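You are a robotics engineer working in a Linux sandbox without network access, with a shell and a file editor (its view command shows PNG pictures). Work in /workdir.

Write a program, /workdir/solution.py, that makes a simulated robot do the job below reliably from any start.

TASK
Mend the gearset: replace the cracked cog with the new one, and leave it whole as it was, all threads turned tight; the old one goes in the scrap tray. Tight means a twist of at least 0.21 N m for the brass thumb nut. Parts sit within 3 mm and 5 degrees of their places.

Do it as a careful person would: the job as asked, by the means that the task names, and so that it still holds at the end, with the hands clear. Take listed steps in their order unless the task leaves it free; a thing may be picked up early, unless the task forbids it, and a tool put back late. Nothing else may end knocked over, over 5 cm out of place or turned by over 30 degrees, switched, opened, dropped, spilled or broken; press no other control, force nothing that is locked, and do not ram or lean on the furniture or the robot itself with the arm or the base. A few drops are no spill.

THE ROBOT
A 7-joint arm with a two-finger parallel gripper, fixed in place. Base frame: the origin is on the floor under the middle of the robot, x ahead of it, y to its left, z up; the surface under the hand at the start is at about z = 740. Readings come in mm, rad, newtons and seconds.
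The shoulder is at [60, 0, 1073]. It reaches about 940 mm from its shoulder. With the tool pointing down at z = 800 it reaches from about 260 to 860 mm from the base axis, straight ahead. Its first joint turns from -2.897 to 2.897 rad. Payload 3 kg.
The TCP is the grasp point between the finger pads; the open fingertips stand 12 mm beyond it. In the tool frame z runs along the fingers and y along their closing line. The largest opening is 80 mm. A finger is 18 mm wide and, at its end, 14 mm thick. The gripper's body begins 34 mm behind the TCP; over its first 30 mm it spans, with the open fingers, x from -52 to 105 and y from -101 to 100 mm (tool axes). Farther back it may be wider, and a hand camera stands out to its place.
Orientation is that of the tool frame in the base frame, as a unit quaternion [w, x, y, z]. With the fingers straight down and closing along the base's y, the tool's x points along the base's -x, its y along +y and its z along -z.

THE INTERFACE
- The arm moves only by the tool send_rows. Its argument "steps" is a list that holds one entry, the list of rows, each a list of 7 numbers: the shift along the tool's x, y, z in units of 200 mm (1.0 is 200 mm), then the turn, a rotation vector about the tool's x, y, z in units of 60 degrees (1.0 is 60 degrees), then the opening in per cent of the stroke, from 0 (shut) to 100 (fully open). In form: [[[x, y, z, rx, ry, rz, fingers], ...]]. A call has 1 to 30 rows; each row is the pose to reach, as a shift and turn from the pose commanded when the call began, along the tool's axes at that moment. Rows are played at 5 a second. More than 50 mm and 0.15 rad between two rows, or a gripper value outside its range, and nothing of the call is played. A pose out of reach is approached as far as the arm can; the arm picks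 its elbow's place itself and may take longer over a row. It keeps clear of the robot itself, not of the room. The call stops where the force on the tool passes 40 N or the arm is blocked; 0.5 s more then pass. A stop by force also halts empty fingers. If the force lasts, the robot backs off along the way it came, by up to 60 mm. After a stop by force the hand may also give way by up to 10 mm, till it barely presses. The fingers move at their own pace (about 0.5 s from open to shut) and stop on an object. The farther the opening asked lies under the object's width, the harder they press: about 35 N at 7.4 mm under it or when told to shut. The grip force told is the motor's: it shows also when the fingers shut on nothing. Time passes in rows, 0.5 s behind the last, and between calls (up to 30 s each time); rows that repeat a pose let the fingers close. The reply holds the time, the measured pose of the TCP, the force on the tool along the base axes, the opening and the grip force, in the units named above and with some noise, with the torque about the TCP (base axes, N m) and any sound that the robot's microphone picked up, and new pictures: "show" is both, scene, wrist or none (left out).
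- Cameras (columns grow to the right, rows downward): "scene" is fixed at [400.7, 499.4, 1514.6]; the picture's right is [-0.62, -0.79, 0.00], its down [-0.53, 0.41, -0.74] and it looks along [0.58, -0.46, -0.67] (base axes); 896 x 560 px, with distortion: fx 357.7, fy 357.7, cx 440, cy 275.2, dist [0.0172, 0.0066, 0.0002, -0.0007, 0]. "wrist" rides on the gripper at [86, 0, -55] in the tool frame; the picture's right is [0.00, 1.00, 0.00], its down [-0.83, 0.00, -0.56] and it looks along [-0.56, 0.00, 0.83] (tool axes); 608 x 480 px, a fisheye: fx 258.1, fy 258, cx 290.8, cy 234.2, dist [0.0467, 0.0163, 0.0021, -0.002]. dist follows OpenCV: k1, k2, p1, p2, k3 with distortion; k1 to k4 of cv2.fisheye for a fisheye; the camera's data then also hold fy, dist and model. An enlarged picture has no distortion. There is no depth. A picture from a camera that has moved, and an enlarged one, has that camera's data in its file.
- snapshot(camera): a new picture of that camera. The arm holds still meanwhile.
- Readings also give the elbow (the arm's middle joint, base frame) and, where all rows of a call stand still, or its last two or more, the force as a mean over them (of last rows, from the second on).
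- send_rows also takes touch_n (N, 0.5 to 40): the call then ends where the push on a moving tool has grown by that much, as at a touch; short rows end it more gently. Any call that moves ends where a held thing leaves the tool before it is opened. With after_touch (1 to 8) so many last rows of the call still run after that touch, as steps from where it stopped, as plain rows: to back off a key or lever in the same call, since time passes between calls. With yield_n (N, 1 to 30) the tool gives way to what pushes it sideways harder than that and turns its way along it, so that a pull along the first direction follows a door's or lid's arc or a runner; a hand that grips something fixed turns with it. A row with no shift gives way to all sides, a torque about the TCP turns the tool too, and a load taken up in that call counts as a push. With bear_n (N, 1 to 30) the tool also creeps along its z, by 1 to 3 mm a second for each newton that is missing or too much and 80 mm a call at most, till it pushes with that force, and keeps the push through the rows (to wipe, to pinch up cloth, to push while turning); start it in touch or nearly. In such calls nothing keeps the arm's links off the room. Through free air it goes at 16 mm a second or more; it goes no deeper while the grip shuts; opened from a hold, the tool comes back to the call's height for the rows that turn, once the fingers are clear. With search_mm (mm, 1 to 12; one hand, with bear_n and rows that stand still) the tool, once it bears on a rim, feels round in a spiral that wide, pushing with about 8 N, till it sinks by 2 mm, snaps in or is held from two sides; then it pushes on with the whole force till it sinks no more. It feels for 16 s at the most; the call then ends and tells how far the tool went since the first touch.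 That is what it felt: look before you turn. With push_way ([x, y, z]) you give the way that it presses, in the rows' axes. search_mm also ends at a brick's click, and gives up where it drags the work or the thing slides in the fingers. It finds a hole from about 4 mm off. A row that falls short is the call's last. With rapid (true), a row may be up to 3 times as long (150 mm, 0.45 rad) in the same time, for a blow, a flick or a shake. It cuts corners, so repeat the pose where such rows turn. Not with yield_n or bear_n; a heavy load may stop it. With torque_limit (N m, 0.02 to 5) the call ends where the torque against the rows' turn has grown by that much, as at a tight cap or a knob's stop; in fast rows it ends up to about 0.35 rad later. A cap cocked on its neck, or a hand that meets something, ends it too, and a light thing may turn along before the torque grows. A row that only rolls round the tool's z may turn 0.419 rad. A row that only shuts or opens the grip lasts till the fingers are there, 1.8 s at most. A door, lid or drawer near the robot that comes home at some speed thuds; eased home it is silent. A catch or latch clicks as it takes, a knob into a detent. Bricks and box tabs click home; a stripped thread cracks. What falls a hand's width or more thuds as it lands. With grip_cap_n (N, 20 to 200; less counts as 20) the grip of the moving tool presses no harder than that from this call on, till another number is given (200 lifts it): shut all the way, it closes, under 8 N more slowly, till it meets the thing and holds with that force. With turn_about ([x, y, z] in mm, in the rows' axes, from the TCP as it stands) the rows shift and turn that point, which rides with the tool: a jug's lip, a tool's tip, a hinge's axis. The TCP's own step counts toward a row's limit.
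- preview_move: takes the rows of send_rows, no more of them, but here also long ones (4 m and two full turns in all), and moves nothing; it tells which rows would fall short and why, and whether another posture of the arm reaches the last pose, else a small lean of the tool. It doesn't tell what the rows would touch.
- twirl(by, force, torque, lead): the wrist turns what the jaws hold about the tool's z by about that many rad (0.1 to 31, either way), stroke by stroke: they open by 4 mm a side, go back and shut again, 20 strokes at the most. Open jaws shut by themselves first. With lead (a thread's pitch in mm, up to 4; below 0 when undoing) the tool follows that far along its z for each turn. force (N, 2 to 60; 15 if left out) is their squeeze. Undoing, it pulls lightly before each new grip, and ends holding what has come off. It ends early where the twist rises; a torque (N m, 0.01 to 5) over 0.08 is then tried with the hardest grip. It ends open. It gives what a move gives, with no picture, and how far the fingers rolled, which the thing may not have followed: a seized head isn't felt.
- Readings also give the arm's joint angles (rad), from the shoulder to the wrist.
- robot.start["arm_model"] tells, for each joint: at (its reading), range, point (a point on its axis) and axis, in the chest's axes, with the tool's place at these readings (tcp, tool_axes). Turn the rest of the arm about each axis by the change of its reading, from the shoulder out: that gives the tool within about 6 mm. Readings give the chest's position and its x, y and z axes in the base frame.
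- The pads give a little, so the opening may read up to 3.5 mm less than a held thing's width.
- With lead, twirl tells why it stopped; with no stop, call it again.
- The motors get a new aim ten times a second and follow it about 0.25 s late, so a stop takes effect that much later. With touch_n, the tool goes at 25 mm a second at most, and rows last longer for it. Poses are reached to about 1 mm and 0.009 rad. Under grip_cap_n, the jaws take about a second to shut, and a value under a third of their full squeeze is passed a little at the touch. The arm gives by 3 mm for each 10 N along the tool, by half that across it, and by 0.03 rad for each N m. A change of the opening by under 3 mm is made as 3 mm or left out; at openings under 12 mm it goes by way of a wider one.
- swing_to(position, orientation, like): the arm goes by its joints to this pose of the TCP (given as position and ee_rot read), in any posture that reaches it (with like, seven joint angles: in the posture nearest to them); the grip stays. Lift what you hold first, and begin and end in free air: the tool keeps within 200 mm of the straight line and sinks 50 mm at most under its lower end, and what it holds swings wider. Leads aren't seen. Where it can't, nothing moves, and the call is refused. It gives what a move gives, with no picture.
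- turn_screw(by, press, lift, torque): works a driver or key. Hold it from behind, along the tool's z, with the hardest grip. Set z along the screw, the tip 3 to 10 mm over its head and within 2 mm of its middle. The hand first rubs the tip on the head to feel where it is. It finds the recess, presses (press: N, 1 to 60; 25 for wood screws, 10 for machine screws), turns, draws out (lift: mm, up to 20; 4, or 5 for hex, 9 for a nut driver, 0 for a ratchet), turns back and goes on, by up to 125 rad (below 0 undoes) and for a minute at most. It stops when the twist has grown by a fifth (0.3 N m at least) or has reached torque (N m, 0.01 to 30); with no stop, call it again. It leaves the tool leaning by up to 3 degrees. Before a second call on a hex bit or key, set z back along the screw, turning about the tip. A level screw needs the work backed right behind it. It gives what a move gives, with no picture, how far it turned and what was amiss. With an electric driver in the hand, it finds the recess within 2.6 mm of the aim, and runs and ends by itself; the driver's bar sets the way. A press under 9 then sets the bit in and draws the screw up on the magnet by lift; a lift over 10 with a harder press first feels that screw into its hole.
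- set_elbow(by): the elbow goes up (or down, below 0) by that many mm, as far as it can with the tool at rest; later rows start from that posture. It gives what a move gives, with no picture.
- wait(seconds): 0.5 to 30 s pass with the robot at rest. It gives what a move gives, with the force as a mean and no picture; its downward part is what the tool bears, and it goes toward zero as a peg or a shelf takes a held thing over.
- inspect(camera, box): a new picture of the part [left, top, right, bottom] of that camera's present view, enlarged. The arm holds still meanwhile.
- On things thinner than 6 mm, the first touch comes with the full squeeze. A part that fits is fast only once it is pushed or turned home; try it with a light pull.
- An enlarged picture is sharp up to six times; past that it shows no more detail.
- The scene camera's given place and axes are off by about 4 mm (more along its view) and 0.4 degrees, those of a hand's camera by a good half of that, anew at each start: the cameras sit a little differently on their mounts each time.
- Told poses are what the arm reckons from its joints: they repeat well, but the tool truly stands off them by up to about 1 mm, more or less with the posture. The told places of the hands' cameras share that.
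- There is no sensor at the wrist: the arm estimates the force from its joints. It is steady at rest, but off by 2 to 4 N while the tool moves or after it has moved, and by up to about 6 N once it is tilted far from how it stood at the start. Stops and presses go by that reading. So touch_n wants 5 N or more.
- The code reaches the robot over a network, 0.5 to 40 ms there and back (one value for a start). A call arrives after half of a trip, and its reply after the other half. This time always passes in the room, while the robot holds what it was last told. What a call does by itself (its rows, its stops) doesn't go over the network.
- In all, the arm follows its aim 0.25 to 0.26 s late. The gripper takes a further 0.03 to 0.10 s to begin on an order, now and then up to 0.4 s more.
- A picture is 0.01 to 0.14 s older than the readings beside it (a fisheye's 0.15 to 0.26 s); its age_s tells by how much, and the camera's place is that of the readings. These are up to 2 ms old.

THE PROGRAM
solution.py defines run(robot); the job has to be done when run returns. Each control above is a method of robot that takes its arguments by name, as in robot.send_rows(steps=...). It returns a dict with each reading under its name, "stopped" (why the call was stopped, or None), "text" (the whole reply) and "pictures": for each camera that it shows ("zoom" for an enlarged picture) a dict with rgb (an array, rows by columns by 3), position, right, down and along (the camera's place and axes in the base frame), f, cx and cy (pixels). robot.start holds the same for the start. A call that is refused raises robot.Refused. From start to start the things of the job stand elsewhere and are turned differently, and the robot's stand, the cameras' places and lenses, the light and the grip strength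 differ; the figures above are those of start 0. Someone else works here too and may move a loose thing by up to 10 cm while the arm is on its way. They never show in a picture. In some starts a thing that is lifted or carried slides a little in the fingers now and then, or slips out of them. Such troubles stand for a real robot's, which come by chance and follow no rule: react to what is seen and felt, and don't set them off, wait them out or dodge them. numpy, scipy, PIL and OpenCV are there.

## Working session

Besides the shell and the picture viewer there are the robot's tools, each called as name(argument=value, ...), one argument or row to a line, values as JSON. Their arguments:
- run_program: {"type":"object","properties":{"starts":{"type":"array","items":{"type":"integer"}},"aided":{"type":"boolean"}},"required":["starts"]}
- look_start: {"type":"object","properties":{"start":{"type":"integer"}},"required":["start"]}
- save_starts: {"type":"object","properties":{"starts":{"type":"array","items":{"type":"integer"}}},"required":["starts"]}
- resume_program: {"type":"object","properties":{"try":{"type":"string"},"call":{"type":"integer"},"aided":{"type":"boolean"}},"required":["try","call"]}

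Start 0 reads:
time_s: 0.0
position: [532.3, -65.3, 1071.1]
ee_rot: [0.001, 0.001, 1.0, 0.0]
force: [0.0, 0.0, 0.0]
moment: [0.0, 0.0, 0.0]
gripper_width: 80.0
gripper_force: 0.0
joint angles: [-0.038, -0.211, -0.094, 2.307, -0.023, 1.044, -0.119]
elbow: [74.1, -8.0, 1399.0]
chest position: [-0.1, -0.0, 1073.0]
chest axes: [[1.0, -0.0004, 0.0], [0.0004, 1.0, 0.0], [0.0, 0.0, 1.0]]
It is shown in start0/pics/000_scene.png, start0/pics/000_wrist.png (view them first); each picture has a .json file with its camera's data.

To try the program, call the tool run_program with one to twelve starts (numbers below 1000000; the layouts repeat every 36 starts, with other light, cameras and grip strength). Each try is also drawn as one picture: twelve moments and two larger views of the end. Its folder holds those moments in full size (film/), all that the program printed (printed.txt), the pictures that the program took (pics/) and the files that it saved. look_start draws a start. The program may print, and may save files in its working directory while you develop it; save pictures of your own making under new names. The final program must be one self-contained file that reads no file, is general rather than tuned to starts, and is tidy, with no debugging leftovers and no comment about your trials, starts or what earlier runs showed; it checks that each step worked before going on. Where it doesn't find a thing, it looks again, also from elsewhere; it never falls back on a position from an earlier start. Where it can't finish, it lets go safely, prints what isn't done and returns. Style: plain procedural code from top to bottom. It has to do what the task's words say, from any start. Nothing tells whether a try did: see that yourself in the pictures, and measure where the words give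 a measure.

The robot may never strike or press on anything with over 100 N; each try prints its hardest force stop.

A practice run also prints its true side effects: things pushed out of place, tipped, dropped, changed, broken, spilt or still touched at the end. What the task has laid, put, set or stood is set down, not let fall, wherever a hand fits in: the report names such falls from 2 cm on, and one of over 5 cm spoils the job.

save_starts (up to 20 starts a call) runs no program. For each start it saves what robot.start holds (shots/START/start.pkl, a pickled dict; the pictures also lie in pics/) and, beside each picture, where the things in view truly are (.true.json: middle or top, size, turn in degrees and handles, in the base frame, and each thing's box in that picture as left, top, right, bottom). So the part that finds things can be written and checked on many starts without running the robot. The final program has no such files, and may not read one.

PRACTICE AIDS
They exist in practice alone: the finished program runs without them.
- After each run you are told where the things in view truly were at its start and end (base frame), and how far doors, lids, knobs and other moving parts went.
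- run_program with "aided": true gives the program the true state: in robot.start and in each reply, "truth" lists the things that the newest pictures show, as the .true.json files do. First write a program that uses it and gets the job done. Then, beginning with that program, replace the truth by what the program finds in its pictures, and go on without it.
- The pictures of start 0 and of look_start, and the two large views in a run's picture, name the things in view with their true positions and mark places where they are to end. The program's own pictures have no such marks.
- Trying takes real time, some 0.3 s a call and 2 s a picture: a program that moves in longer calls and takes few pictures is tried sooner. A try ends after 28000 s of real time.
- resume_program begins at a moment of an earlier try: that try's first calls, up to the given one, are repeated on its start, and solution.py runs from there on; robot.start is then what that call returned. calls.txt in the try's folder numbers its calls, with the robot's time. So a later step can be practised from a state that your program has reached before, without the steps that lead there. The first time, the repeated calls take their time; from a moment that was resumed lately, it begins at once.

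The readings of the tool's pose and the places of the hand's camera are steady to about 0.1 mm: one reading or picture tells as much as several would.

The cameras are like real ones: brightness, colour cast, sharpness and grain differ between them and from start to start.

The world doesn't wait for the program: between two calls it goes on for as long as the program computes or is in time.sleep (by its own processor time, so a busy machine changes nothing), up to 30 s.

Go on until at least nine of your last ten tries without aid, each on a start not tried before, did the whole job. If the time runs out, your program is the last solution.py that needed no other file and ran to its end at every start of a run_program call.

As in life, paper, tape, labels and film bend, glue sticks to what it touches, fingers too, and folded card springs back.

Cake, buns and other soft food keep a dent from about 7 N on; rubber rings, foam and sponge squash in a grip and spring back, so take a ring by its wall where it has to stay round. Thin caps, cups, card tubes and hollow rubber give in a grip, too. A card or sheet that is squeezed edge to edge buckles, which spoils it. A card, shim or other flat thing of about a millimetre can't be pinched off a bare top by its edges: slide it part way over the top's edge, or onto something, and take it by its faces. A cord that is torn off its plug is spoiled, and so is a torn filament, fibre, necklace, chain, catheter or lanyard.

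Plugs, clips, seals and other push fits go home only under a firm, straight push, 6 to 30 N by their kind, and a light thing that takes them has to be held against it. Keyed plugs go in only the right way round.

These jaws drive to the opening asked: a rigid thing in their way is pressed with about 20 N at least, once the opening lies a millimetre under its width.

```bash
cd /workdir && ls -laR . | head -50 && cat start0/pics/*.json; nproc; python3 -c "import cv2, numpy, scipy; print(cv2.__version__, numpy.__version__, scipy.__version__)"
```

```text
.:
total 16
drwxr-xr-x  4 agent agent 4096 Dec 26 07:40 .
drwxr-xr-x 22 root  root  4096 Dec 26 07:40 ..
drwxr-xr-x  2 agent agent 4096 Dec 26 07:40 pics
drwxr-xr-x  3 agent agent 4096 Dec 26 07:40 start0

./pics:
total 8
drwxr-xr-x 2 agent agent 4096 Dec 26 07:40 .
drwxr-xr-x 4 agent agent 4096 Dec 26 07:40 ..

./start0:
total 12
drwxr-xr-x 3 agent agent 4096 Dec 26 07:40 .
drwxr-xr-x 4 agent agent 4096 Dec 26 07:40 ..
drwxr-xr-x 2 agent agent 4096 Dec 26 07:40 pics

./start0/pics:
total 988
drwxr-xr-x 2 agent agent   4096 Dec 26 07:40 .
drwxr-xr-x 3 agent agent   4096 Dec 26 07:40 ..
-rw-r--r-- 1 agent agent    274 Jan  1  1970 000_scene.json
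-rw-r--r-- 1 agent agent 655914 Jan  1  1970 000_scene.png
-rw-r--r-- 1 agent agent    266 Jan  1  1970 000_wrist.json
-rw-r--r-- 1 agent agent 333145 Jan  1  1970 000_wrist.png
{"position": [400.7, 499.4, 1514.6], "right": [-0.6177, -0.7864, 0.0], "down": [-0.5258, 0.413, -0.7436], "along": [0.5848, -0.4593, -0.6686], "f": 357.7, "cx": 440.0, "cy": 275.2, "fy": 357.7, "dist": [0.0172, 0.0066, 0.0002, -0.0007, 0], "model": "radial", "age_s": 0.082}{"position": [446.7, -65.6, 1124.8], "right": [0.0024, 1.0, 0.001], "down": [0.8257, -0.0026, 0.564], "along": [0.564, -0.0006, -0.8257], "f": 258.1, "cx": 290.8, "cy": 234.2, "fy": 258.0, "dist": [0.0467, 0.0163, 0.0021, -0.002], "model": "fisheye", "age_s": 0.174}2
4.12.0 2.3.5 1.16.1
```

View /workdir/start0/pics/000_scene.png

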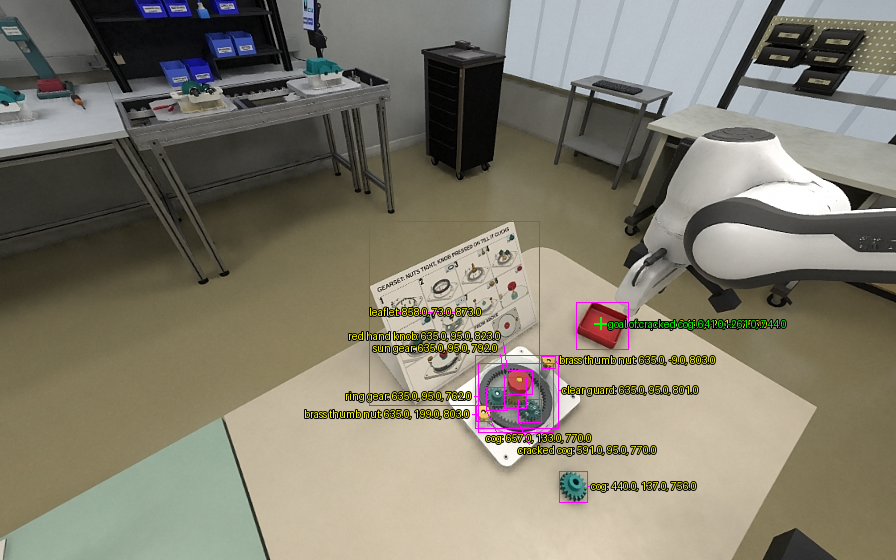

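View /workdir/start0/pics/000_wrist.png

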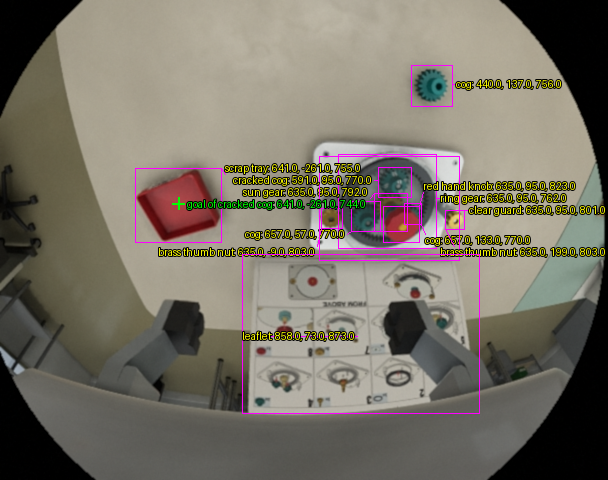

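save_starts(
  starts=[0,1,2,3,4,5,6,7,8,9,10,11,12,13,14,15,16,17,18,19],
)

```text
shots/0: start.pkl, pics/000_scene.true.json, pics/000_wrist.true.json
shots/1: start.pkl, pics/000_scene.true.json, pics/000_wrist.true.json
shots/2: start.pkl, pics/000_scene.true.json, pics/000_wrist.true.json
shots/3: start.pkl, pics/000_scene.true.json, pics/000_wrist.true.json
shots/4: start.pkl, pics/000_scene.true.json, pics/000_wrist.true.json
shots/5: start.pkl, pics/000_scene.true.json, pics/000_wrist.true.json
shots/6: start.pkl, pics/000_scene.true.json, pics/000_wrist.true.json
shots/7: start.pkl, pics/000_scene.true.json, pics/000_wrist.true.json
shots/8: start.pkl, pics/000_scene.true.json, pics/000_wrist.true.json
shots/9: start.pkl, pics/000_scene.true.json, pics/000_wrist.true.json
shots/10: start.pkl, pics/000_scene.true.json, pics/000_wrist.true.json
shots/11: start.pkl, pics/000_scene.true.json, pics/000_wrist.true.json
shots/12: start.pkl, pics/000_scene.true.json, pics/000_wrist.true.json
shots/13: start.pkl, pics/000_scene.true.json, pics/000_wrist.true.json
shots/14: start.pkl, pics/000_scene.true.json, pics/000_wrist.true.json
shots/15: start.pkl, pics/000_scene.true.json, pics/000_wrist.true.json
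shots/16: start.pkl, pics/000_scene.true.json, pics/000_wrist.true.json
shots/17: start.pkl, pics/000_scene.true.json, pics/000_wrist.true.json
shots/18: start.pkl, pics/000_scene.true.json, pics/000_wrist.true.json
shots/19: start.pkl, pics/000_scene.true.json, pics/000_wrist.true.json
```

```bash
cd /workdir && ls shots/0 shots/0/pics; cat shots/0/pics/000_wrist.true.json; echo; cat shots/0/pics/000_scene.true.json; python3 -c "
import pickle
d=pickle.load(open('shots/0/start.pkl','rb'))
for k,v in d.items():
    if k=='pictures':
        for c,p in v.items(): print(c,{a:(b if a!='rgb' else b.shape) for a,b in p.items()})
    else: print(k,v)
"
```

```text
shots/0:
pics
start.pkl

shots/0/pics:
000_scene.json
000_scene.png
000_scene.true.json
000_wrist.json
000_wrist.png
000_wrist.true.json
{"time_s": 0.0, "things": [{"name": "ring gear", "centre": [635.0, 95.0, 762.0], "size": [164.0, 164.0, 16.0], "yaw": -90.0, "tilt": 0, "foot_top_z": [754.0, 770.0], "box": [338, 154, 436, 248]}, {"name": "sun gear", "centre": [635.0, 95.0, 792.0], "size": [48.0, 48.0, 77.0], "yaw": -90.0, "tilt": 0, "foot_top_z": [754.0, 831.0], "box": [374, 193, 407, 231]}, {"name": "cog", "centre": [440.0, 137.0, 756.0], "size": [48.0, 48.0, 32.0], "yaw": -131.0, "tilt": 0, "foot_top_z": [740.0, 772.0], "box": [411, 65, 452, 106]}, {"name": "cog", "centre": [657.0, 57.0, 770.0], "size": [48.0, 48.0, 32.0], "yaw": -60.0, "tilt": 0, "foot_top_z": [754.0, 786.0], "box": [351, 201, 380, 231]}, {"name": "cog", "centre": [657.0, 133.0, 770.0], "size": [48.0, 48.0, 32.0], "yaw": 60.0, "tilt": 0, "foot_top_z": [754.0, 786.0], "box": [404, 203, 421, 224]}, {"name": "clear guard", "centre": [635.0, 95.0, 801.0], "size": [234.0, 176.0, 23.0], "yaw": -90.0, "tilt": 0, "foot_top_z": [790.0, 813.0], "box": [319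, 156, 459, 260]}, {"name": "brass thumb nut", "centre": [635.0, 199.0, 803.0], "size": [29.0, 29.0, 16.0], "yaw": -90.0, "tilt": 0, "foot_top_z": [795.0, 811.0], "box": [445, 210, 464, 229]}, {"name": "brass thumb nut", "centre": [635.0, -9.0, 803.0], "size": [29.0, 29.0, 16.0], "yaw": -90.0, "tilt": 0, "foot_top_z": [795.0, 811.0], "box": [321, 208, 342, 228]}, {"name": "red hand knob", "centre": [635.0, 95.0, 823.0], "size": [51.0, 51.0, 16.0], "yaw": -90.0, "tilt": 0, "foot_top_z": [815.0, 831.0], "box": [383, 206, 419, 242]}, {"name": "cracked cog", "centre": [591.0, 95.0, 770.0], "size": [48.0, 48.0, 32.0], "yaw": 180.0, "tilt": 0, "foot_top_z": [754.0, 786.0], "box": [378, 167, 411, 197]}, {"name": "scrap tray", "top": [641.0, -261.0, 744.0], "size": [112.0, 92.0], "yaw": -73.0}, {"name": "scrap tray", "centre": [641.0, -261.0, 755.0], "size": [120.0, 100.0, 30.0], "yaw": -73.0, "tilt": 0, "foot_top_z": [740.0, 770.0], "box": [135, 168, 221, 242]}, {"name": "leaflet", "centre": [858.0, 73.0, 873.0], "size": [420.0, 193.0, 265.0], "yaw": -91.0, "tilt": 0, "foot_top_z": [740.0, 1005.0], "box": [242, 254, 479, 413]}]}
{"time_s": 0.0, "things": [{"name": "ring gear", "centre": [635.0, 95.0, 762.0], "size": [164.0, 164.0, 16.0], "yaw": -90.0, "tilt": 0, "foot_top_z": [754.0, 770.0], "box": [478, 363, 553, 432]}, {"name": "sun gear", "centre": [635.0, 95.0, 792.0], "size": [48.0, 48.0, 77.0], "yaw": -90.0, "tilt": 0, "foot_top_z": [754.0, 831.0], "box": [504, 377, 526, 408]}, {"name": "cog", "centre": [440.0, 137.0, 756.0], "size": [48.0, 48.0, 32.0], "yaw": -131.0, "tilt": 0, "foot_top_z": [740.0, 772.0], "box": [559, 471, 587, 502]}, {"name": "cog", "centre": [657.0, 57.0, 770.0], "size": [48.0, 48.0, 32.0], "yaw": -60.0, "tilt": 0, "foot_top_z": [754.0, 786.0]}, {"name":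 "cog", "centre": [657.0, 133.0, 770.0], "size": [48.0, 48.0, 32.0], "yaw": 60.0, "tilt": 0, "foot_top_z": [754.0, 786.0], "box": [486, 387, 507, 410]}, {"name": "clear guard", "centre": [635.0, 95.0, 801.0], "size": [234.0, 176.0, 23.0], "yaw": -90.0, "tilt": 0, "foot_top_z": [790.0, 813.0], "box": [475, 355, 558, 428]}, {"name": "brass thumb nut", "centre": [635.0, 199.0, 803.0], "size": [29.0, 29.0, 16.0], "yaw": -90.0, "tilt": 0, "foot_top_z": [795.0, 811.0], "box": [476, 405, 491, 421]}, {"name": "brass thumb nut", "centre": [635.0, -9.0, 803.0], "size": [29.0, 29.0, 16.0], "yaw": -90.0, "tilt": 0, "foot_top_z": [795.0, 811.0], "box": [541, 356, 555, 368]}, {"name": "red hand knob", "centre": [635.0, 95.0, 823.0], "size": [51.0, 51.0, 16.0], "yaw": -90.0, "tilt": 0, "foot_top_z": [815.0, 831.0], "box": [507, 370, 532, 394]}, {"name": "cracked cog", "centre": [591.0, 95.0, 770.0], "size": [48.0, 48.0, 32.0], "yaw": 180.0, "tilt": 0, "foot_top_z": [754.0, 786.0], "box": [518, 399, 541, 422]}, {"name": "scrap tray", "top": [641.0, -261.0, 744.0], "size": [112.0, 92.0], "yaw": -73.0}, {"name": "scrap tray", "centre": [641.0, -261.0, 755.0], "size": [120.0, 100.0, 30.0], "yaw": -73.0, "tilt": 0, "foot_top_z": [740.0, 770.0], "box": [576, 302, 628, 349]}, {"name": "leaflet", "centre": [858.0, 73.0, 873.0], "size": [420.0, 193.0, 265.0], "yaw": -91.0, "tilt": 0, "foot_top_z": [740.0, 1005.0], "box": [369, 221, 539, 405]}]}stopped None
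text time_s: 0.0
position: [532.3, -65.3, 1071.1]
ee_rot: [0.001, 0.001, 1.0, 0.0]
force: [0.0, 0.0, 0.0]
moment: [0.0, 0.0, 0.0]
gripper_width: 80.0
gripper_force: 0.0
joint angles: [-0.038, -0.211, -0.094, 2.307, -0.023, 1.044, -0.119]
elbow: [74.1, -8.0, 1399.0]
chest position: [-0.1, -0.0, 1073.0]
chest axes: [[1.0, -0.0004, 0.0], [0.0004, 1.0, 0.0], [0.0, 0.0, 1.0]]
time_s 0.0
position [532.3, -65.3, 1071.1]
ee_rot [0.001, 0.001, 1.0, 0.0]
force [0.0, 0.0, 0.0]
moment [0.0, 0.0, 0.0]
gripper_width 80.0
gripper_force 0.0
joint angles [-0.038, -0.211, -0.094, 2.307, -0.023, 1.044, -0.119]
elbow [74.1, -8.0, 1399.0]
chest position [-0.1, -0.0, 1073.0]
chest axes [[1.0, -0.0004, 0.0], [0.0004, 1.0, 0.0], [0.0, 0.0, 1.0]]
scene {'position': array([ 400.7,  499.4, 1514.6]), 'right': array([-0.6177, -0.7864,  0.    ]), 'down': array([-0.5258,  0.413 , -0.7436]), 'along': array([ 0.5848, -0.4593, -0.6686]), 'f': 357.7, 'cx': 440.0, 'cy': 275.2, 'fy': 357.7, 'dist': array([ 0.0172,  0.0066,  0.0002, -0.0007,  0.    ]), 'model': 'radial', 'age_s': 0.082, 'rgb': (560, 896, 3)}
wrist {'position': array([ 446.7,  -65.6, 1124.8]), 'right': array([0.0024, 1.    , 0.001 ]), 'down': array([ 0.8257, -0.0026,  0.564 ]), 'along': array([ 5.640e-01, -6.000e-04, -8.257e-01]), 'f': 258.1, 'cx': 290.8, 'cy': 234.2, 'fy': 258.0, 'dist': array([ 0.0467,  0.0163,  0.0021, -0.002 ]), 'model': 'fisheye', 'age_s': 0.174, 'rgb': (480, 608, 3)}
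arm_model {'at': [-0.03892, -0.21084, -0.09372, 2.30645, -0.02217, 1.04371, -0.11851], 'range': [[-2.86234, 2.86234], [-1.72788, 1.72788], [-2.86234, 2.86234], [0.10472, 3.03687], [-2.86234, 2.86234], [-0.57596, 3.12414], [-3.64774, 2.07694]], 'point': [[60.0, 0.0, 0.0], [60.0, 0.0, 0.0], [-6.1, 2.6, 309.0], [73.9, -8.3, 326.2], [444.6, -54.6, 204.8], [444.6, -54.6, 204.8], [532.1, -65.0, 98.0]], 'axis': [[0.0, 0.0, 1.0], [0.0389, 0.9992, 0.0], [-0.2091, 0.0081, 0.9779], [0.1302, 0.9913, 0.0196], [0.8588, -0.1029, -0.5018], [0.1192, 0.9929, 0.0004], [0.0014, 0.0002, -1.0]], 'slides': [False, False, False, False, False, False, False], 'tcp': [532.2, -65.0, -2.0], 'tool_axes': [[-1.0, 0.0009, -0.0014], [0.0009, 1.0, 0.0002], [0.0014, 0.0002, -1.0]]}
```

save_starts(
  starts=[20,21,22,23,24,25,26,27,28,29,30,31,32,33,34,35],
)

```text
shots/20: start.pkl, pics/000_scene.true.json, pics/000_wrist.true.json
shots/21: start.pkl, pics/000_scene.true.json, pics/000_wrist.true.json
shots/22: start.pkl, pics/000_scene.true.json, pics/000_wrist.true.json
shots/23: start.pkl, pics/000_scene.true.json, pics/000_wrist.true.json
shots/24: start.pkl, pics/000_scene.true.json, pics/000_wrist.true.json
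shots/25: start.pkl, pics/000_scene.true.json, pics/000_wrist.true.json
shots/26: start.pkl, pics/000_scene.true.json, pics/000_wrist.true.json
shots/27: start.pkl, pics/000_scene.true.json, pics/000_wrist.true.json
shots/28: start.pkl, pics/000_scene.true.json, pics/000_wrist.true.json
shots/29: start.pkl, pics/000_scene.true.json, pics/000_wrist.true.json
shots/30: start.pkl, pics/000_scene.true.json, pics/000_wrist.true.json
shots/31: start.pkl, pics/000_scene.true.json, pics/000_wrist.true.json
shots/32: start.pkl, pics/000_scene.true.json, pics/000_wrist.true.json
shots/33: start.pkl, pics/000_scene.true.json, pics/000_wrist.true.json
shots/34: start.pkl, pics/000_scene.true.json, pics/000_wrist.true.json
shots/35: start.pkl, pics/000_scene.true.json, pics/000_wrist.true.json
```

```bash
cd /workdir && cat > summ.py <<'E'
import json,pickle,numpy as np
for s in range(36):
    d=pickle.load(open(f'shots/{s}/start.pkl','rb'))
    th={}
    for c in ('scene','wrist'):
        for t in json.load(open(f'shots/{s}/pics/000_{c}.true.json'))['things']:
            if 'centre' in t: th[(t['name'],tuple(t['centre']))]=t
    print('---',s,d['position'],d['ee_rot'],d['pictures']['scene']['position'], d['chest position'])
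    print('   ','; '.join(f"{k[0]} {[int(x) for x in k[1]]} y{t['yaw']:.0f} s{[int(x) for x in t['size']]}" for k,t in sorted(th.items())))
E
python3 summ.py
```

```text
--- 0 [532.3, -65.3, 1071.1] [0.001, 0.001, 1.0, 0.0] [ 400.7  499.4 1514.6] [-0.1, -0.0, 1073.0]
    brass thumb nut [635, -9, 803] y-90 s[29, 29, 16]; brass thumb nut [635, 199, 803] y-90 s[29, 29, 16]; clear guard [635, 95, 801] y-90 s[234, 176, 23]; cog [440, 137, 756] y-131 s[48, 48, 32]; cog [657, 57, 770] y-60 s[48, 48, 32]; cog [657, 133, 770] y60 s[48, 48, 32]; cracked cog [591, 95, 770] y180 s[48, 48, 32]; leaflet [858, 73, 873] y-91 s[420, 193, 265]; red hand knob [635, 95, 823] y-90 s[51, 51, 16]; ring gear [635, 95, 762] y-90 s[164, 164, 16]; scrap tray [641, -261, 755] y-73 s[120, 100, 30]; sun gear [635, 95, 792] y-90 s[48, 48, 77]
--- 1 [406.2, 281.9, 1069.0] [0.0, 0.0, 1.0, 0.0] [ 400.2  499.2 1354.5] [-0.0, 0.0, 1073.3]
    brass thumb nut [685, 41, 803] y-90 s[29, 29, 16]; brass thumb nut [685, 249, 803] y-90 s[29, 29, 16]; clear guard [685, 145, 801] y-90 s[234, 176, 23]; cog [707, 107, 770] y-60 s[48, 48, 32]; cog [707, 183, 770] y60 s[48, 48, 32]; cog [776, 357, 756] y156 s[48, 48, 32]; cracked cog [641, 145, 770] y180 s[48, 48, 32]; red hand knob [685, 145, 823] y-90 s[51, 51, 16]; ring gear [685, 145, 762] y-90 s[164, 164, 16]; sun gear [685, 145, 792] y-90 s[48, 48, 77]
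--- 2 [394.1, 397.3, 1016.6] [0.0, -0.001, 1.0, 0.0] [ 400.6  500.2 1514.4] [0.0, -0.1, 1072.9]
    brass thumb nut [685, 141, 803] y-90 s[29, 29, 16]; brass thumb nut [685, 349, 803] y-90 s[29, 29, 16]; clear guard [685, 245, 801] y-90 s[234, 176, 23]; cog [524, 409, 756] y-149 s[48, 48, 32]; cog [707, 207, 770] y-60 s[48, 48, 32]; cog [707, 283, 770] y60 s[48, 48, 32]; cracked cog [641, 245, 770] y-180 s[48, 48, 32]; red hand knob [685, 245, 823] y-90 s[51, 51, 16]; ring gear [685, 245, 762] y-90 s[164, 164, 16]; sun gear [685, 245, 792] y-90 s[48, 48, 77]
--- 3 [431.2, -66.0, 1070.2] [0.0, 0.0, 1.0, 0.001] [ 220.2  649.2 1514.6] [-0.0, -0.0, 1073.0]
    brass thumb nut [685, 41, 803] y-90 s[29, 29, 16]; brass thumb nut [685, 249, 803] y-90 s[29, 29, 16]; clear guard [685, 145, 801] y-90 s[234, 176, 23]; cog [696, 428, 756] y-77 s[48, 48, 32]; cog [707, 107, 770] y-60 s[48, 48, 32]; cog [707, 183, 770] y60 s[48, 48, 32]; cracked cog [641, 145, 770] y-180 s[48, 48, 32]; red hand knob [685, 145, 823] y-90 s[51, 51, 16]; ring gear [685, 145, 762] y-90 s[164, 164, 16]; scrap tray [735, -130, 755] y-121 s[120, 100, 30]; sun gear [685, 145, 792] y-90 s[48, 48, 77]
--- 4 [404.1, 57.4, 1053.3] [0.0, 0.001, 1.0, 0.0] [ 400.1 -499.1 1513.6] [-0.0, -0.1, 1072.9]
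    brass thumb nut [635, 41, 803] y-90 s[29, 29, 16]; brass thumb nut [635, 249, 803] y-90 s[29, 29, 16]; clear guard [635, 145, 801] y-90 s[234, 176, 23]; cog [472, 273, 756] y-14 s[48, 48, 32]; cog [657, 107, 770] y-60 s[48, 48, 32]; cog [657, 183, 770] y60 s[48, 48, 32]; cracked cog [591, 145, 770] y180 s[48, 48, 32]; red hand knob [635, 145, 823] y-90 s[51, 51, 16]; ring gear [635, 145, 762] y-90 s[164, 164, 16]; sun gear [635, 145, 792] y-90 s[48, 48, 77]
--- 5 [403.0, 205.7, 1078.3] [0.0, -0.001, 1.0, 0.0] [ 220.3  499.7 1514.3] [0.1, 0.0, 1072.9]
    brass thumb nut [344, 696, 803] y-45 s[29, 29, 16]; brass thumb nut [491, 549, 803] y-45 s[29, 29, 16]; clear guard [417, 622, 801] y-45 s[234, 176, 23]; cog [150, 731, 756] y68 s[48, 48, 32]; cog [406, 665, 770] y105 s[48, 48, 32]; cog [460, 611, 770] y-15 s[48, 48, 32]; cracked cog [386, 591, 770] y-135 s[48, 48, 32]; red hand knob [417, 622, 823] y-45 s[51, 51, 16]; ring gear [417, 622, 762] y-45 s[164, 164, 16]; scrap tray [554, 441, 755] y-69 s[120, 100, 30]; sun gear [417, 622, 792] y-45 s[48, 48, 77]
--- 6 [389.3, -12.1, 1053.7] [0.0, 0.001, 1.0, 0.0] [ 399.8  499.3 1354.4] [-0.0, 0.0, 1073.1]
    brass thumb nut [685, -9, 803] y-90 s[29, 29, 16]; brass thumb nut [685, 199, 803] y-90 s[29, 29, 16]; clear guard [685, 95, 801] y-90 s[234, 176, 23]; cog [703, 403, 756] y15 s[48, 48, 32]; cog [707, 57, 770] y-60 s[48, 48, 32]; cog [707, 133, 770] y60 s[48, 48, 32]; cracked cog [641, 95, 770] y180 s[48, 48, 32]; red hand knob [685, 95, 823] y-90 s[51, 51, 16]; ring gear [685, 95, 762] y-90 s[164, 164, 16]; sun gear [685, 95, 792] y-90 s[48, 48, 77]
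--- 7 [546.4, -113.5, 1106.6] [0.0, 0.0, 1.0, 0.0] [ 400.9  499.7 1514.7] [-0.0, -0.1, 1072.8]
    brass thumb nut [685, -9, 803] y-90 s[29, 29, 16]; brass thumb nut [685, 199, 803] y-90 s[29, 29, 16]; clear guard [685, 95, 801] y-90 s[234, 176, 23]; cog [707, 57, 770] y-60 s[48, 48, 32]; cog [707, 133, 770] y60 s[48, 48, 32]; cog [767, 324, 756] y-6 s[48, 48, 32]; cracked cog [641, 95, 770] y-180 s[48, 48, 32]; red hand knob [685, 95, 823] y-90 s[51, 51, 16]; ring gear [685, 95, 762] y-90 s[164, 164, 16]; scrap tray [661, -194, 755] y-52 s[120, 100, 30]; sun gear [685, 95, 792] y-90 s[48, 48, 77]
--- 8 [476.1, -150.0, 1096.5] [0.0, 0.0, 1.0, 0.0] [ 400.3  649.4 1514.5] [-0.1, -0.1, 1073.0]
    brass thumb nut [535, 406, 803] y135 s[29, 29, 16]; brass thumb nut [682, 259, 803] y135 s[29, 29, 16]; clear guard [608, 332, 801] y135 s[234, 176, 23]; cog [566, 344, 770] y165 s[48, 48, 32]; cog [620, 290, 770] y-75 s[48, 48, 32]; cog [831, 192, 756] y-45 s[48, 48, 32]; cracked cog [639, 363, 770] y45 s[48, 48, 32]; leaflet [455, 134, 873] y137 s[420, 193, 265]; red hand knob [608, 332, 823] y135 s[51, 51, 16]; ring gear [608, 332, 762] y135 s[164, 164, 16]; sun gear [608, 332, 792] y135 s[48, 48, 77]
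--- 9 [463.7, 307.5, 1115.6] [0.0, 0.0, 1.0, 0.0] [  50.6  500.3 1354.5] [-0.2, 0.1, 1073.0]
    brass thumb nut [273, 767, 803] y-45 s[29, 29, 16]; brass thumb nut [420, 620, 803] y-45 s[29, 29, 16]; clear guard [346, 693, 801] y-45 s[234, 176, 23]; cog [21, 662, 756] y160 s[48, 48, 32]; cog [335, 736, 770] y105 s[48, 48, 32]; cog [389, 682, 770] y-15 s[48, 48, 32]; cracked cog [315, 662, 770] y-135 s[48, 48, 32]; red hand knob [346, 693, 823] y-45 s[51, 51, 16]; ring gear [346, 693, 762] y-45 s[164, 164, 16]; sun gear [346, 693, 792] y-45 s[48, 48, 77]
--- 10 [-46.2, 465.9, 1103.2] [-0.002, 0.001, 1.0, 0.0] [ 220.3  500.  1354.2] [-0.1, 0.1, 1073.2]
    brass thumb nut [379, 731, 803] y-45 s[29, 29, 16]; brass thumb nut [526, 584, 803] y-45 s[29, 29, 16]; clear guard [453, 658, 801] y-45 s[234, 176, 23]; cog [346, 569, 756] y46 s[48, 48, 32]; cog [441, 700, 770] y105 s[48, 48, 32]; cog [495, 646, 770] y-15 s[48, 48, 32]; cracked cog [421, 626, 770] y-135 s[48, 48, 32]; red hand knob [453, 658, 823] y-45 s[51, 51, 16]; ring gear [453, 658, 762] y-45 s[164, 164, 16]; sun gear [453, 658, 792] y-45 s[48, 48, 77]
--- 11 [408.5, 167.5, 1107.8] [0.0, 0.0, 1.0, 0.0] [ 399.9  499.1 1354.6] [0.2, 0.2, 1073.1]
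    brass thumb nut [685, 91, 803] y-90 s[29, 29, 16]; brass thumb nut [685, 299, 803] y-90 s[29, 29, 16]; clear guard [685, 195, 801] y-90 s[234, 176, 23]; cog [509, 288, 756] y179 s[48, 48, 32]; cog [707, 157, 770] y-60 s[48, 48, 32]; cog [707, 233, 770] y60 s[48, 48, 32]; cracked cog [641, 195, 770] y-180 s[48, 48, 32]; red hand knob [685, 195, 823] y-90 s[51, 51, 16]; ring gear [685, 195, 762] y-90 s[164, 164, 16]; sun gear [685, 195, 792] y-90 s[48, 48, 77]
--- 12 [181.0, 456.1, 1107.1] [-0.001, 0.0, 1.0, -0.001] [  50.7  650.2 1354.6] [0.1, -0.1, 1073.1]
    brass thumb nut [344, 696, 803] y-45 s[29, 29, 16]; brass thumb nut [491, 549, 803] y-45 s[29, 29, 16]; clear guard [417, 622, 801] y-45 s[234, 176, 23]; cog [179, 697, 756] y25 s[48, 48, 32]; cog [406, 665, 770] y105 s[48, 48, 32]; cog [460, 611, 770] y-15 s[48, 48, 32]; cracked cog [386, 591, 770] y-135 s[48, 48, 32]; red hand knob [417, 622, 823] y-45 s[51, 51, 16]; ring gear [417, 622, 762] y-45 s[164, 164, 16]; sun gear [417, 622, 792] y-45 s[48, 48, 77]
--- 13 [494.2, 75.6, 1094.9] [0.0, 0.0, 1.0, 0.0] [ 220.8  649.9 1514.6] [-0.0, -0.2, 1073.2]
    brass thumb nut [635, 41, 803] y-90 s[29, 29, 16]; brass thumb nut [635, 249, 803] y-90 s[29, 29, 16]; clear guard [635, 145, 801] y-90 s[234, 176, 23]; cog [645, 339, 756] y-123 s[48, 48, 32]; cog [657, 107, 770] y-60 s[48, 48, 32]; cog [657, 183, 770] y60 s[48, 48, 32]; cracked cog [591, 145, 770] y-180 s[48, 48, 32]; red hand knob [635, 145, 823] y-90 s[51, 51, 16]; ring gear [635, 145, 762] y-90 s[164, 164, 16]; sun gear [635, 145, 792] y-90 s[48, 48, 77]
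--- 14 [384.9, 144.6, 1013.9] [0.0, 0.0, 1.0, 0.0] [  50.5  649.3 1354.5] [0.0, -0.1, 1073.0]
    brass thumb nut [379, 660, 803] y-45 s[29, 29, 16]; brass thumb nut [526, 513, 803] y-45 s[29, 29, 16]; clear guard [453, 587, 801] y-45 s[234, 176, 23]; cog [271, 767, 756] y-47 s[48, 48, 32]; cog [441, 629, 770] y105 s[48, 48, 32]; cog [495, 576, 770] y-15 s[48, 48, 32]; cracked cog [421, 556, 770] y-135 s[48, 48, 32]; red hand knob [453, 587, 823] y-45 s[51, 51, 16]; ring gear [453, 587, 762] y-45 s[164, 164, 16]; sun gear [453, 587, 792] y-45 s[48, 48, 77]
--- 15 [355.9, 119.2, 1077.4] [0.0, 0.001, 1.0, 0.0] [ 399.7  649.4 1514.4] [-0.0, 0.0, 1073.1]
    brass thumb nut [685, 141, 803] y-90 s[29, 29, 16]; brass thumb nut [685, 349, 803] y-90 s[29, 29, 16]; clear guard [685, 245, 801] y-90 s[234, 176, 23]; cog [486, 536, 756] y-101 s[48, 48, 32]; cog [707, 207, 770] y-60 s[48, 48, 32]; cog [707, 283, 770] y60 s[48, 48, 32]; cracked cog [641, 245, 770] y180 s[48, 48, 32]; red hand knob [685, 245, 823] y-90 s[51, 51, 16]; ring gear [685, 245, 762] y-90 s[164, 164, 16]; sun gear [685, 245, 792] y-90 s[48, 48, 77]
--- 16 [435.1, 215.2, 1087.4] [0.0, -0.001, 1.0, 0.0] [  50.4  649.5 1514.4] [-0.1, 0.0, 1072.7]
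    brass thumb nut [191, 665, 803] y-180 s[29, 29, 16]; brass thumb nut [399, 665, 803] y-180 s[29, 29, 16]; clear guard [295, 665, 801] y180 s[234, 176, 23]; cog [257, 643, 770] y-150 s[48, 48, 32]; cog [333, 643, 770] y-30 s[48, 48, 32]; cog [562, 548, 756] y18 s[48, 48, 32]; cracked cog [295, 709, 770] y90 s[48, 48, 32]; leaflet [286, 436, 873] y-179 s[420, 193, 265]; red hand knob [295, 665, 823] y-180 s[51, 51, 16]; ring gear [295, 665, 762] y-180 s[164, 164, 16]; sun gear [295, 665, 792] y-180 s[48, 48, 77]
--- 17 [472.8, 198.2, 1058.9] [-0.001, -0.002, 1.0, -0.001] [  50.6  649.7 1354.5] [0.1, -0.0, 1072.9]
    brass thumb nut [308, 731, 803] y-45 s[29, 29, 16]; brass thumb nut [455, 584, 803] y-45 s[29, 29, 16]; clear guard [382, 658, 801] y-45 s[234, 176, 23]; cog [69, 846, 756] y95 s[48, 48, 32]; cog [370, 700, 770] y105 s[48, 48, 32]; cog [424, 646, 770] y-15 s[48, 48, 32]; cracked cog [351, 626, 770] y-135 s[48, 48, 32]; red hand knob [382, 658, 823] y-45 s[51, 51, 16]; ring gear [382, 658, 762] y-45 s[164, 164, 16]; sun gear [382, 658, 792] y-45 s[48, 48, 77]
--- 18 [482.7, -102.6, 1042.3] [0.0, 0.0, 1.0, 0.0] [ 399.8  649.2 1514.5] [-0.3, 0.2, 1072.9]
    brass thumb nut [685, 141, 803] y-90 s[29, 29, 16]; brass thumb nut [685, 349, 803] y-90 s[29, 29, 16]; clear guard [685, 245, 801] y-90 s[234, 176, 23]; cog [707, 207, 770] y-60 s[48, 48, 32]; cog [707, 283, 770] y60 s[48, 48, 32]; cog [725, 462, 756] y74 s[48, 48, 32]; cracked cog [641, 245, 770] y180 s[48, 48, 32]; red hand knob [685, 245, 823] y-90 s[51, 51, 16]; ring gear [685, 245, 762] y-90 s[164, 164, 16]; scrap tray [817, -44, 755] y-97 s[120, 100, 30]; sun gear [685, 245, 792] y-90 s[48, 48, 77]
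--- 19 [444.4, 100.6, 1072.4] [0.0, 0.0, 1.0, 0.0] [ 220.7  499.8 1354.5] [0.1, 0.1, 1073.0]
    brass thumb nut [414, 696, 803] y-45 s[29, 29, 16]; brass thumb nut [561, 549, 803] y-45 s[29, 29, 16]; clear guard [488, 622, 801] y-45 s[234, 176, 23]; cog [401, 386, 756] y126 s[48, 48, 32]; cog [477, 665, 770] y105 s[48, 48, 32]; cog [530, 611, 770] y-15 s[48, 48, 32]; cracked cog [457, 591, 770] y-135 s[48, 48, 32]; red hand knob [488, 622, 823] y-45 s[51, 51, 16]; ring gear [488, 622, 762] y-45 s[164, 164, 16]; sun gear [488, 622, 792] y-45 s[48, 48, 77]
--- 20 [396.8, 248.7, 1078.7] [0.0, 0.0, 1.0, 0.0] [ 399.8  499.5 1514.4] [0.1, 0.1, 1073.0]
    brass thumb nut [635, 141, 803] y-90 s[29, 29, 16]; brass thumb nut [635, 349, 803] y-90 s[29, 29, 16]; clear guard [635, 245, 801] y-90 s[234, 176, 23]; cog [554, 479, 756] y178 s[48, 48, 32]; cog [657, 207, 770] y-60 s[48, 48, 32]; cog [657, 283, 770] y60 s[48, 48, 32]; cracked cog [591, 245, 770] y-180 s[48, 48, 32]; red hand knob [635, 245, 823] y-90 s[51, 51, 16]; ring gear [635, 245, 762] y-90 s[164, 164, 16]; sun gear [635, 245, 792] y-90 s[48, 48, 77]
--- 21 [295.7, 475.3, 1100.1] [0.0, 0.0, 1.0, 0.0] [ 399.8  649.1 1354.8] [0.0, -0.1, 1072.9]
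    brass thumb nut [735, 91, 803] y-90 s[29, 29, 16]; brass thumb nut [735, 299, 803] y-90 s[29, 29, 16]; clear guard [735, 195, 801] y-90 s[234, 176, 23]; cog [591, 371, 756] y-41 s[48, 48, 32]; cog [757, 157, 770] y-60 s[48, 48, 32]; cog [757, 233, 770] y60 s[48, 48, 32]; cracked cog [691, 195, 770] y180 s[48, 48, 32]; red hand knob [735, 195, 823] y-90 s[51, 51, 16]; ring gear [735, 195, 762] y-90 s[164, 164, 16]; sun gear [735, 195, 792] y-90 s[48, 48, 77]
--- 22 [339.3, 306.7, 1103.1] [0.0, 0.0, 1.0, 0.0] [ 399.9  499.4 1354.4] [-0.0, -0.0, 1072.9]
    brass thumb nut [635, 141, 803] y-90 s[29, 29, 16]; brass thumb nut [635, 349, 803] y-90 s[29, 29, 16]; clear guard [635, 245, 801] y-90 s[234, 176, 23]; cog [591, 516, 756] y-166 s[48, 48, 32]; cog [657, 207, 770] y-60 s[48, 48, 32]; cog [657, 283, 770] y60 s[48, 48, 32]; cracked cog [591, 245, 770] y-180 s[48, 48, 32]; red hand knob [635, 245, 823] y-90 s[51, 51, 16]; ring gear [635, 245, 762] y-90 s[164, 164, 16]; sun gear [635, 245, 792] y-90 s[48, 48, 77]
--- 23 [257.0, 486.0, 1067.4] [0.001, 0.0, 1.0, 0.001] [ 399.6  649.2 1354.7] [-0.2, 0.1, 1073.0]
    brass thumb nut [635, 141, 803] y-90 s[29, 29, 16]; brass thumb nut [635, 349, 803] y-90 s[29, 29, 16]; clear guard [635, 245, 801] y-90 s[234, 176, 23]; cog [471, 390, 756] y62 s[48, 48, 32]; cog [657, 283, 770] y60 s[48, 48, 32]; cracked cog [591, 245, 770] y180 s[48, 48, 32]; red hand knob [635, 245, 823] y-90 s[51, 51, 16]; ring gear [635, 245, 762] y-90 s[164, 164, 16]; sun gear [635, 245, 792] y-90 s[48, 48, 77]
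--- 24 [227.2, 415.0, 1082.3] [0.0, 0.0, 1.0, 0.0] [  50.6  649.6 1354.5] [0.1, 0.1, 1072.9]
    brass thumb nut [379, 661, 803] y-45 s[29, 29, 16]; brass thumb nut [526, 513, 803] y-45 s[29, 29, 16]; clear guard [452, 587, 801] y-45 s[234, 176, 23]; cog [267, 697, 756] y97 s[48, 48, 32]; cog [441, 629, 770] y105 s[48, 48, 32]; cog [495, 576, 770] y-15 s[48, 48, 32]; cracked cog [421, 556, 770] y-135 s[48, 48, 32]; red hand knob [452, 587, 823] y-45 s[51, 51, 16]; ring gear [452, 587, 762] y-45 s[164, 164, 16]; sun gear [452, 587, 792] y-45 s[48, 48, 77]
--- 25 [394.8, 111.3, 1069.3] [0.0, 0.0, 1.0, 0.0] [ 220.6  499.8 1514.4] [-0.1, -0.0, 1073.0]
    brass thumb nut [685, 41, 803] y-90 s[29, 29, 16]; brass thumb nut [685, 249, 803] y-90 s[29, 29, 16]; clear guard [685, 145, 801] y-90 s[234, 176, 23]; cog [545, 234, 756] y-150 s[48, 48, 32]; cog [707, 107, 770] y-60 s[48, 48, 32]; cog [707, 183, 770] y60 s[48, 48, 32]; cracked cog [641, 145, 770] y180 s[48, 48, 32]; red hand knob [685, 145, 823] y-90 s[51, 51, 16]; ring gear [685, 145, 762] y-90 s[164, 164, 16]; sun gear [685, 145, 792] y-90 s[48, 48, 77]
--- 26 [337.5, 397.2, 1087.7] [0.0, -0.001, 1.0, -0.001] [  50.1  649.5 1354.4] [0.2, -0.0, 1072.9]
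    brass thumb nut [308, 731, 803] y-45 s[29, 29, 16]; brass thumb nut [455, 584, 803] y-45 s[29, 29, 16]; clear guard [382, 658, 801] y-45 s[234, 176, 23]; cog [145, 823, 756] y-105 s[48, 48, 32]; cog [370, 700, 770] y105 s[48, 48, 32]; cog [424, 646, 770] y-15 s[48, 48, 32]; cracked cog [351, 627, 770] y-135 s[48, 48, 32]; red hand knob [382, 658, 823] y-45 s[51, 51, 16]; ring gear [382, 658, 762] y-45 s[164, 164, 16]; sun gear [382, 658, 792] y-45 s[48, 48, 77]
--- 27 [448.2, 226.8, 1009.8] [0.0, -0.001, 1.0, 0.0] [ 220.1  649.7 1514.3] [0.1, 0.1, 1073.2]
    brass thumb nut [273, 767, 803] y-45 s[29, 29, 16]; brass thumb nut [420, 619, 803] y-45 s[29, 29, 16]; clear guard [346, 693, 801] y-45 s[234, 176, 23]; cog [167, 803, 756] y-5 s[48, 48, 32]; cog [335, 735, 770] y105 s[48, 48, 32]; cog [389, 682, 770] y-15 s[48, 48, 32]; cracked cog [315, 662, 770] y-135 s[48, 48, 32]; red hand knob [346, 693, 823] y-45 s[51, 51, 16]; ring gear [346, 693, 762] y-45 s[164, 164, 16]; scrap tray [565, 502, 755] y-50 s[120, 100, 30]; sun gear [346, 693, 792] y-45 s[48, 48, 77]
--- 28 [67.9, 488.3, 1036.1] [0.0, 0.0, 1.0, 0.0] [  50.4  649.6 1354.4] [0.1, -0.0, 1073.1]
    brass thumb nut [308, 731, 803] y-45 s[29, 29, 16]; brass thumb nut [455, 584, 803] y-45 s[29, 29, 16]; clear guard [382, 658, 801] y-45 s[234, 176, 23]; cog [212, 792, 756] y171 s[48, 48, 32]; cog [370, 700, 770] y105 s[48, 48, 32]; cog [424, 646, 770] y-15 s[48, 48, 32]; cracked cog [351, 626, 770] y-135 s[48, 48, 32]; red hand knob [382, 658, 823] y-45 s[51, 51, 16]; ring gear [382, 658, 762] y-45 s[164, 164, 16]; sun gear [382, 658, 792] y-45 s[48, 48, 77]
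--- 29 [392.4, 285.4, 1014.1] [0.001, 0.0, 1.0, 0.0] [ 400.7 -499.5 1514.6] [0.1, -0.0, 1072.9]
    brass thumb nut [635, -9, 803] y-90 s[29, 29, 16]; brass thumb nut [635, 199, 803] y-90 s[29, 29, 16]; clear guard [635, 95, 801] y-90 s[234, 176, 23]; cog [552, 301, 756] y-12 s[48, 48, 32]; cog [657, 57, 770] y-60 s[48, 48, 32]; cog [657, 133, 770] y60 s[48, 48, 32]; cracked cog [591, 95, 770] y-180 s[48, 48, 32]; red hand knob [635, 95, 823] y-90 s[51, 51, 16]; ring gear [635, 95, 762] y-90 s[164, 164, 16]; sun gear [635, 95, 792] y-90 s[48, 48, 77]
--- 30 [425.0, 234.4, 1076.6] [0.0, 0.001, 1.0, 0.0] [ 400.2  499.8 1514.3] [-0.3, -0.0, 1072.9]
    brass thumb nut [685, 141, 803] y-90 s[29, 29, 16]; brass thumb nut [685, 349, 803] y-90 s[29, 29, 16]; clear guard [685, 245, 801] y-90 s[234, 176, 23]; cog [700, 450, 756] y73 s[48, 48, 32]; cog [707, 207, 770] y-60 s[48, 48, 32]; cog [707, 283, 770] y60 s[48, 48, 32]; cracked cog [641, 245, 770] y180 s[48, 48, 32]; red hand knob [685, 245, 823] y-90 s[51, 51, 16]; ring gear [685, 245, 762] y-90 s[164, 164, 16]; sun gear [685, 245, 792] y-90 s[48, 48, 77]
--- 31 [146.8, 483.2, 1079.6] [0.0, -0.001, 1.0, 0.0] [  50.1  649.4 1354.4] [0.1, -0.1, 1073.2]
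    brass thumb nut [379, 731, 803] y-45 s[29, 29, 16]; brass thumb nut [526, 584, 803] y-45 s[29, 29, 16]; clear guard [453, 658, 801] y-45 s[234, 176, 23]; cog [269, 712, 756] y68 s[48, 48, 32]; cog [441, 700, 770] y105 s[48, 48, 32]; cog [495, 646, 770] y-15 s[48, 48, 32]; cracked cog [421, 626, 770] y-135 s[48, 48, 32]; red hand knob [453, 658, 823] y-45 s[51, 51, 16]; ring gear [453, 658, 762] y-45 s[164, 164, 16]; sun gear [453, 658, 792] y-45 s[48, 48, 77]
--- 32 [438.9, -206.9, 1013.8] [-0.001, 0.0, 1.0, 0.0] [ 399.8  649.2 1514.6] [0.1, 0.1, 1073.0]
    brass thumb nut [685, 41, 803] y-90 s[29, 29, 16]; brass thumb nut [685, 249, 803] y-90 s[29, 29, 16]; clear guard [685, 145, 801] y-90 s[234, 176, 23]; cog [636, 433, 756] y31 s[48, 48, 32]; cog [707, 107, 770] y-60 s[48, 48, 32]; cog [707, 183, 770] y60 s[48, 48, 32]; cracked cog [641, 145, 770] y-180 s[48, 48, 32]; red hand knob [685, 145, 823] y-90 s[51, 51, 16]; ring gear [685, 145, 762] y-90 s[164, 164, 16]; scrap tray [629, -75, 755] y-75 s[120, 100, 30]; sun gear [685, 145, 792] y-90 s[48, 48, 77]
--- 33 [409.3, -51.4, 1072.2] [0.0, 0.001, 1.0, 0.0] [ 400.5 -499.2 1514.6] [-0.1, -0.1, 1073.3]
    brass thumb nut [635, -9, 803] y-90 s[29, 29, 16]; brass thumb nut [635, 199, 803] y-90 s[29, 29, 16]; clear guard [635, 95, 801] y-90 s[234, 176, 23]; cog [518, 245, 756] y171 s[48, 48, 32]; cog [657, 57, 770] y-60 s[48, 48, 32]; cog [657, 133, 770] y60 s[48, 48, 32]; cracked cog [591, 95, 770] y180 s[48, 48, 32]; red hand knob [635, 95, 823] y-90 s[51, 51, 16]; ring gear [635, 95, 762] y-90 s[164, 164, 16]; sun gear [635, 95, 792] y-90 s[48, 48, 77]
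--- 34 [242.5, 495.2, 1052.4] [0.0, 0.0, 1.0, 0.0] [ 219.9  649.7 1354.3] [0.0, 0.1, 1072.9]
    brass thumb nut [379, 731, 803] y-45 s[29, 29, 16]; brass thumb nut [526, 584, 803] y-45 s[29, 29, 16]; clear guard [453, 658, 801] y-45 s[234, 176, 23]; cog [349, 450, 756] y84 s[48, 48, 32]; cog [441, 700, 770] y105 s[48, 48, 32]; cog [495, 646, 770] y-15 s[48, 48, 32]; cracked cog [421, 626, 770] y-135 s[48, 48, 32]; red hand knob [453, 658, 823] y-45 s[51, 51, 16]; ring gear [453, 658, 762] y-45 s[164, 164, 16]; sun gear [453, 658, 792] y-45 s[48, 48, 77]
--- 35 [447.8, 192.0, 1078.4] [0.0, 0.001, 1.0, 0.0] [ 400.3  499.4 1514.4] [0.1, 0.1, 1073.0]
    brass thumb nut [685, 91, 803] y-90 s[29, 29, 16]; brass thumb nut [685, 299, 803] y-90 s[29, 29, 16]; clear guard [685, 195, 801] y-90 s[234, 176, 23]; cog [448, 352, 756] y-68 s[48, 48, 32]; cog [707, 157, 770] y-60 s[48, 48, 32]; cog [707, 233, 770] y60 s[48, 48, 32]; cracked cog [641, 195, 770] y180 s[48, 48, 32]; red hand knob [685, 195, 823] y-90 s[51, 51, 16]; ring gear [685, 195, 762] y-90 s[164, 164, 16]; sun gear [685, 195, 792] y-90 s[48, 48, 77]
```

```bash
cd /workdir && mkdir -p tmp && python3 -c "
import cv2,numpy as np
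for name,ss in (('a',range(0,12)),('b',range(12,24)),('c',range(24,36))):
    ims=[]
    for s in ss:
        im=cv2.imread(f'shots/{s}/pics/000_scene.png'); im=cv2.resize(im,None,fx=0.7,fy=0.7,interpolation=cv2.INTER_AREA); cv2.putText(im,str(s),(5,25),0,0.9,(0,255,255),2); ims.append(im)
    cv2.imwrite(f'tmp/sc_{name}.png',np.vstack([np.hstack(ims[i:i+3]) for i in range(0,12,3)]))
    ims=[]
    for s in ss:
        im=cv2.imread(f'shots/{s}/pics/000_wrist.png'); im=cv2.resize(im,None,fx=0.8,fy=0.8,interpolation=cv2.INTER_AREA); cv2.putText(im,str(s),(5,25),0,0.9,(0,255,255),2); ims.append(im)
    cv2.imwrite(f'tmp/wr_{name}.png',np.vstack([np.hstack(ims[i:i+4]) for i in range(0,12,4)]))
"
```

```text
(no output)
```

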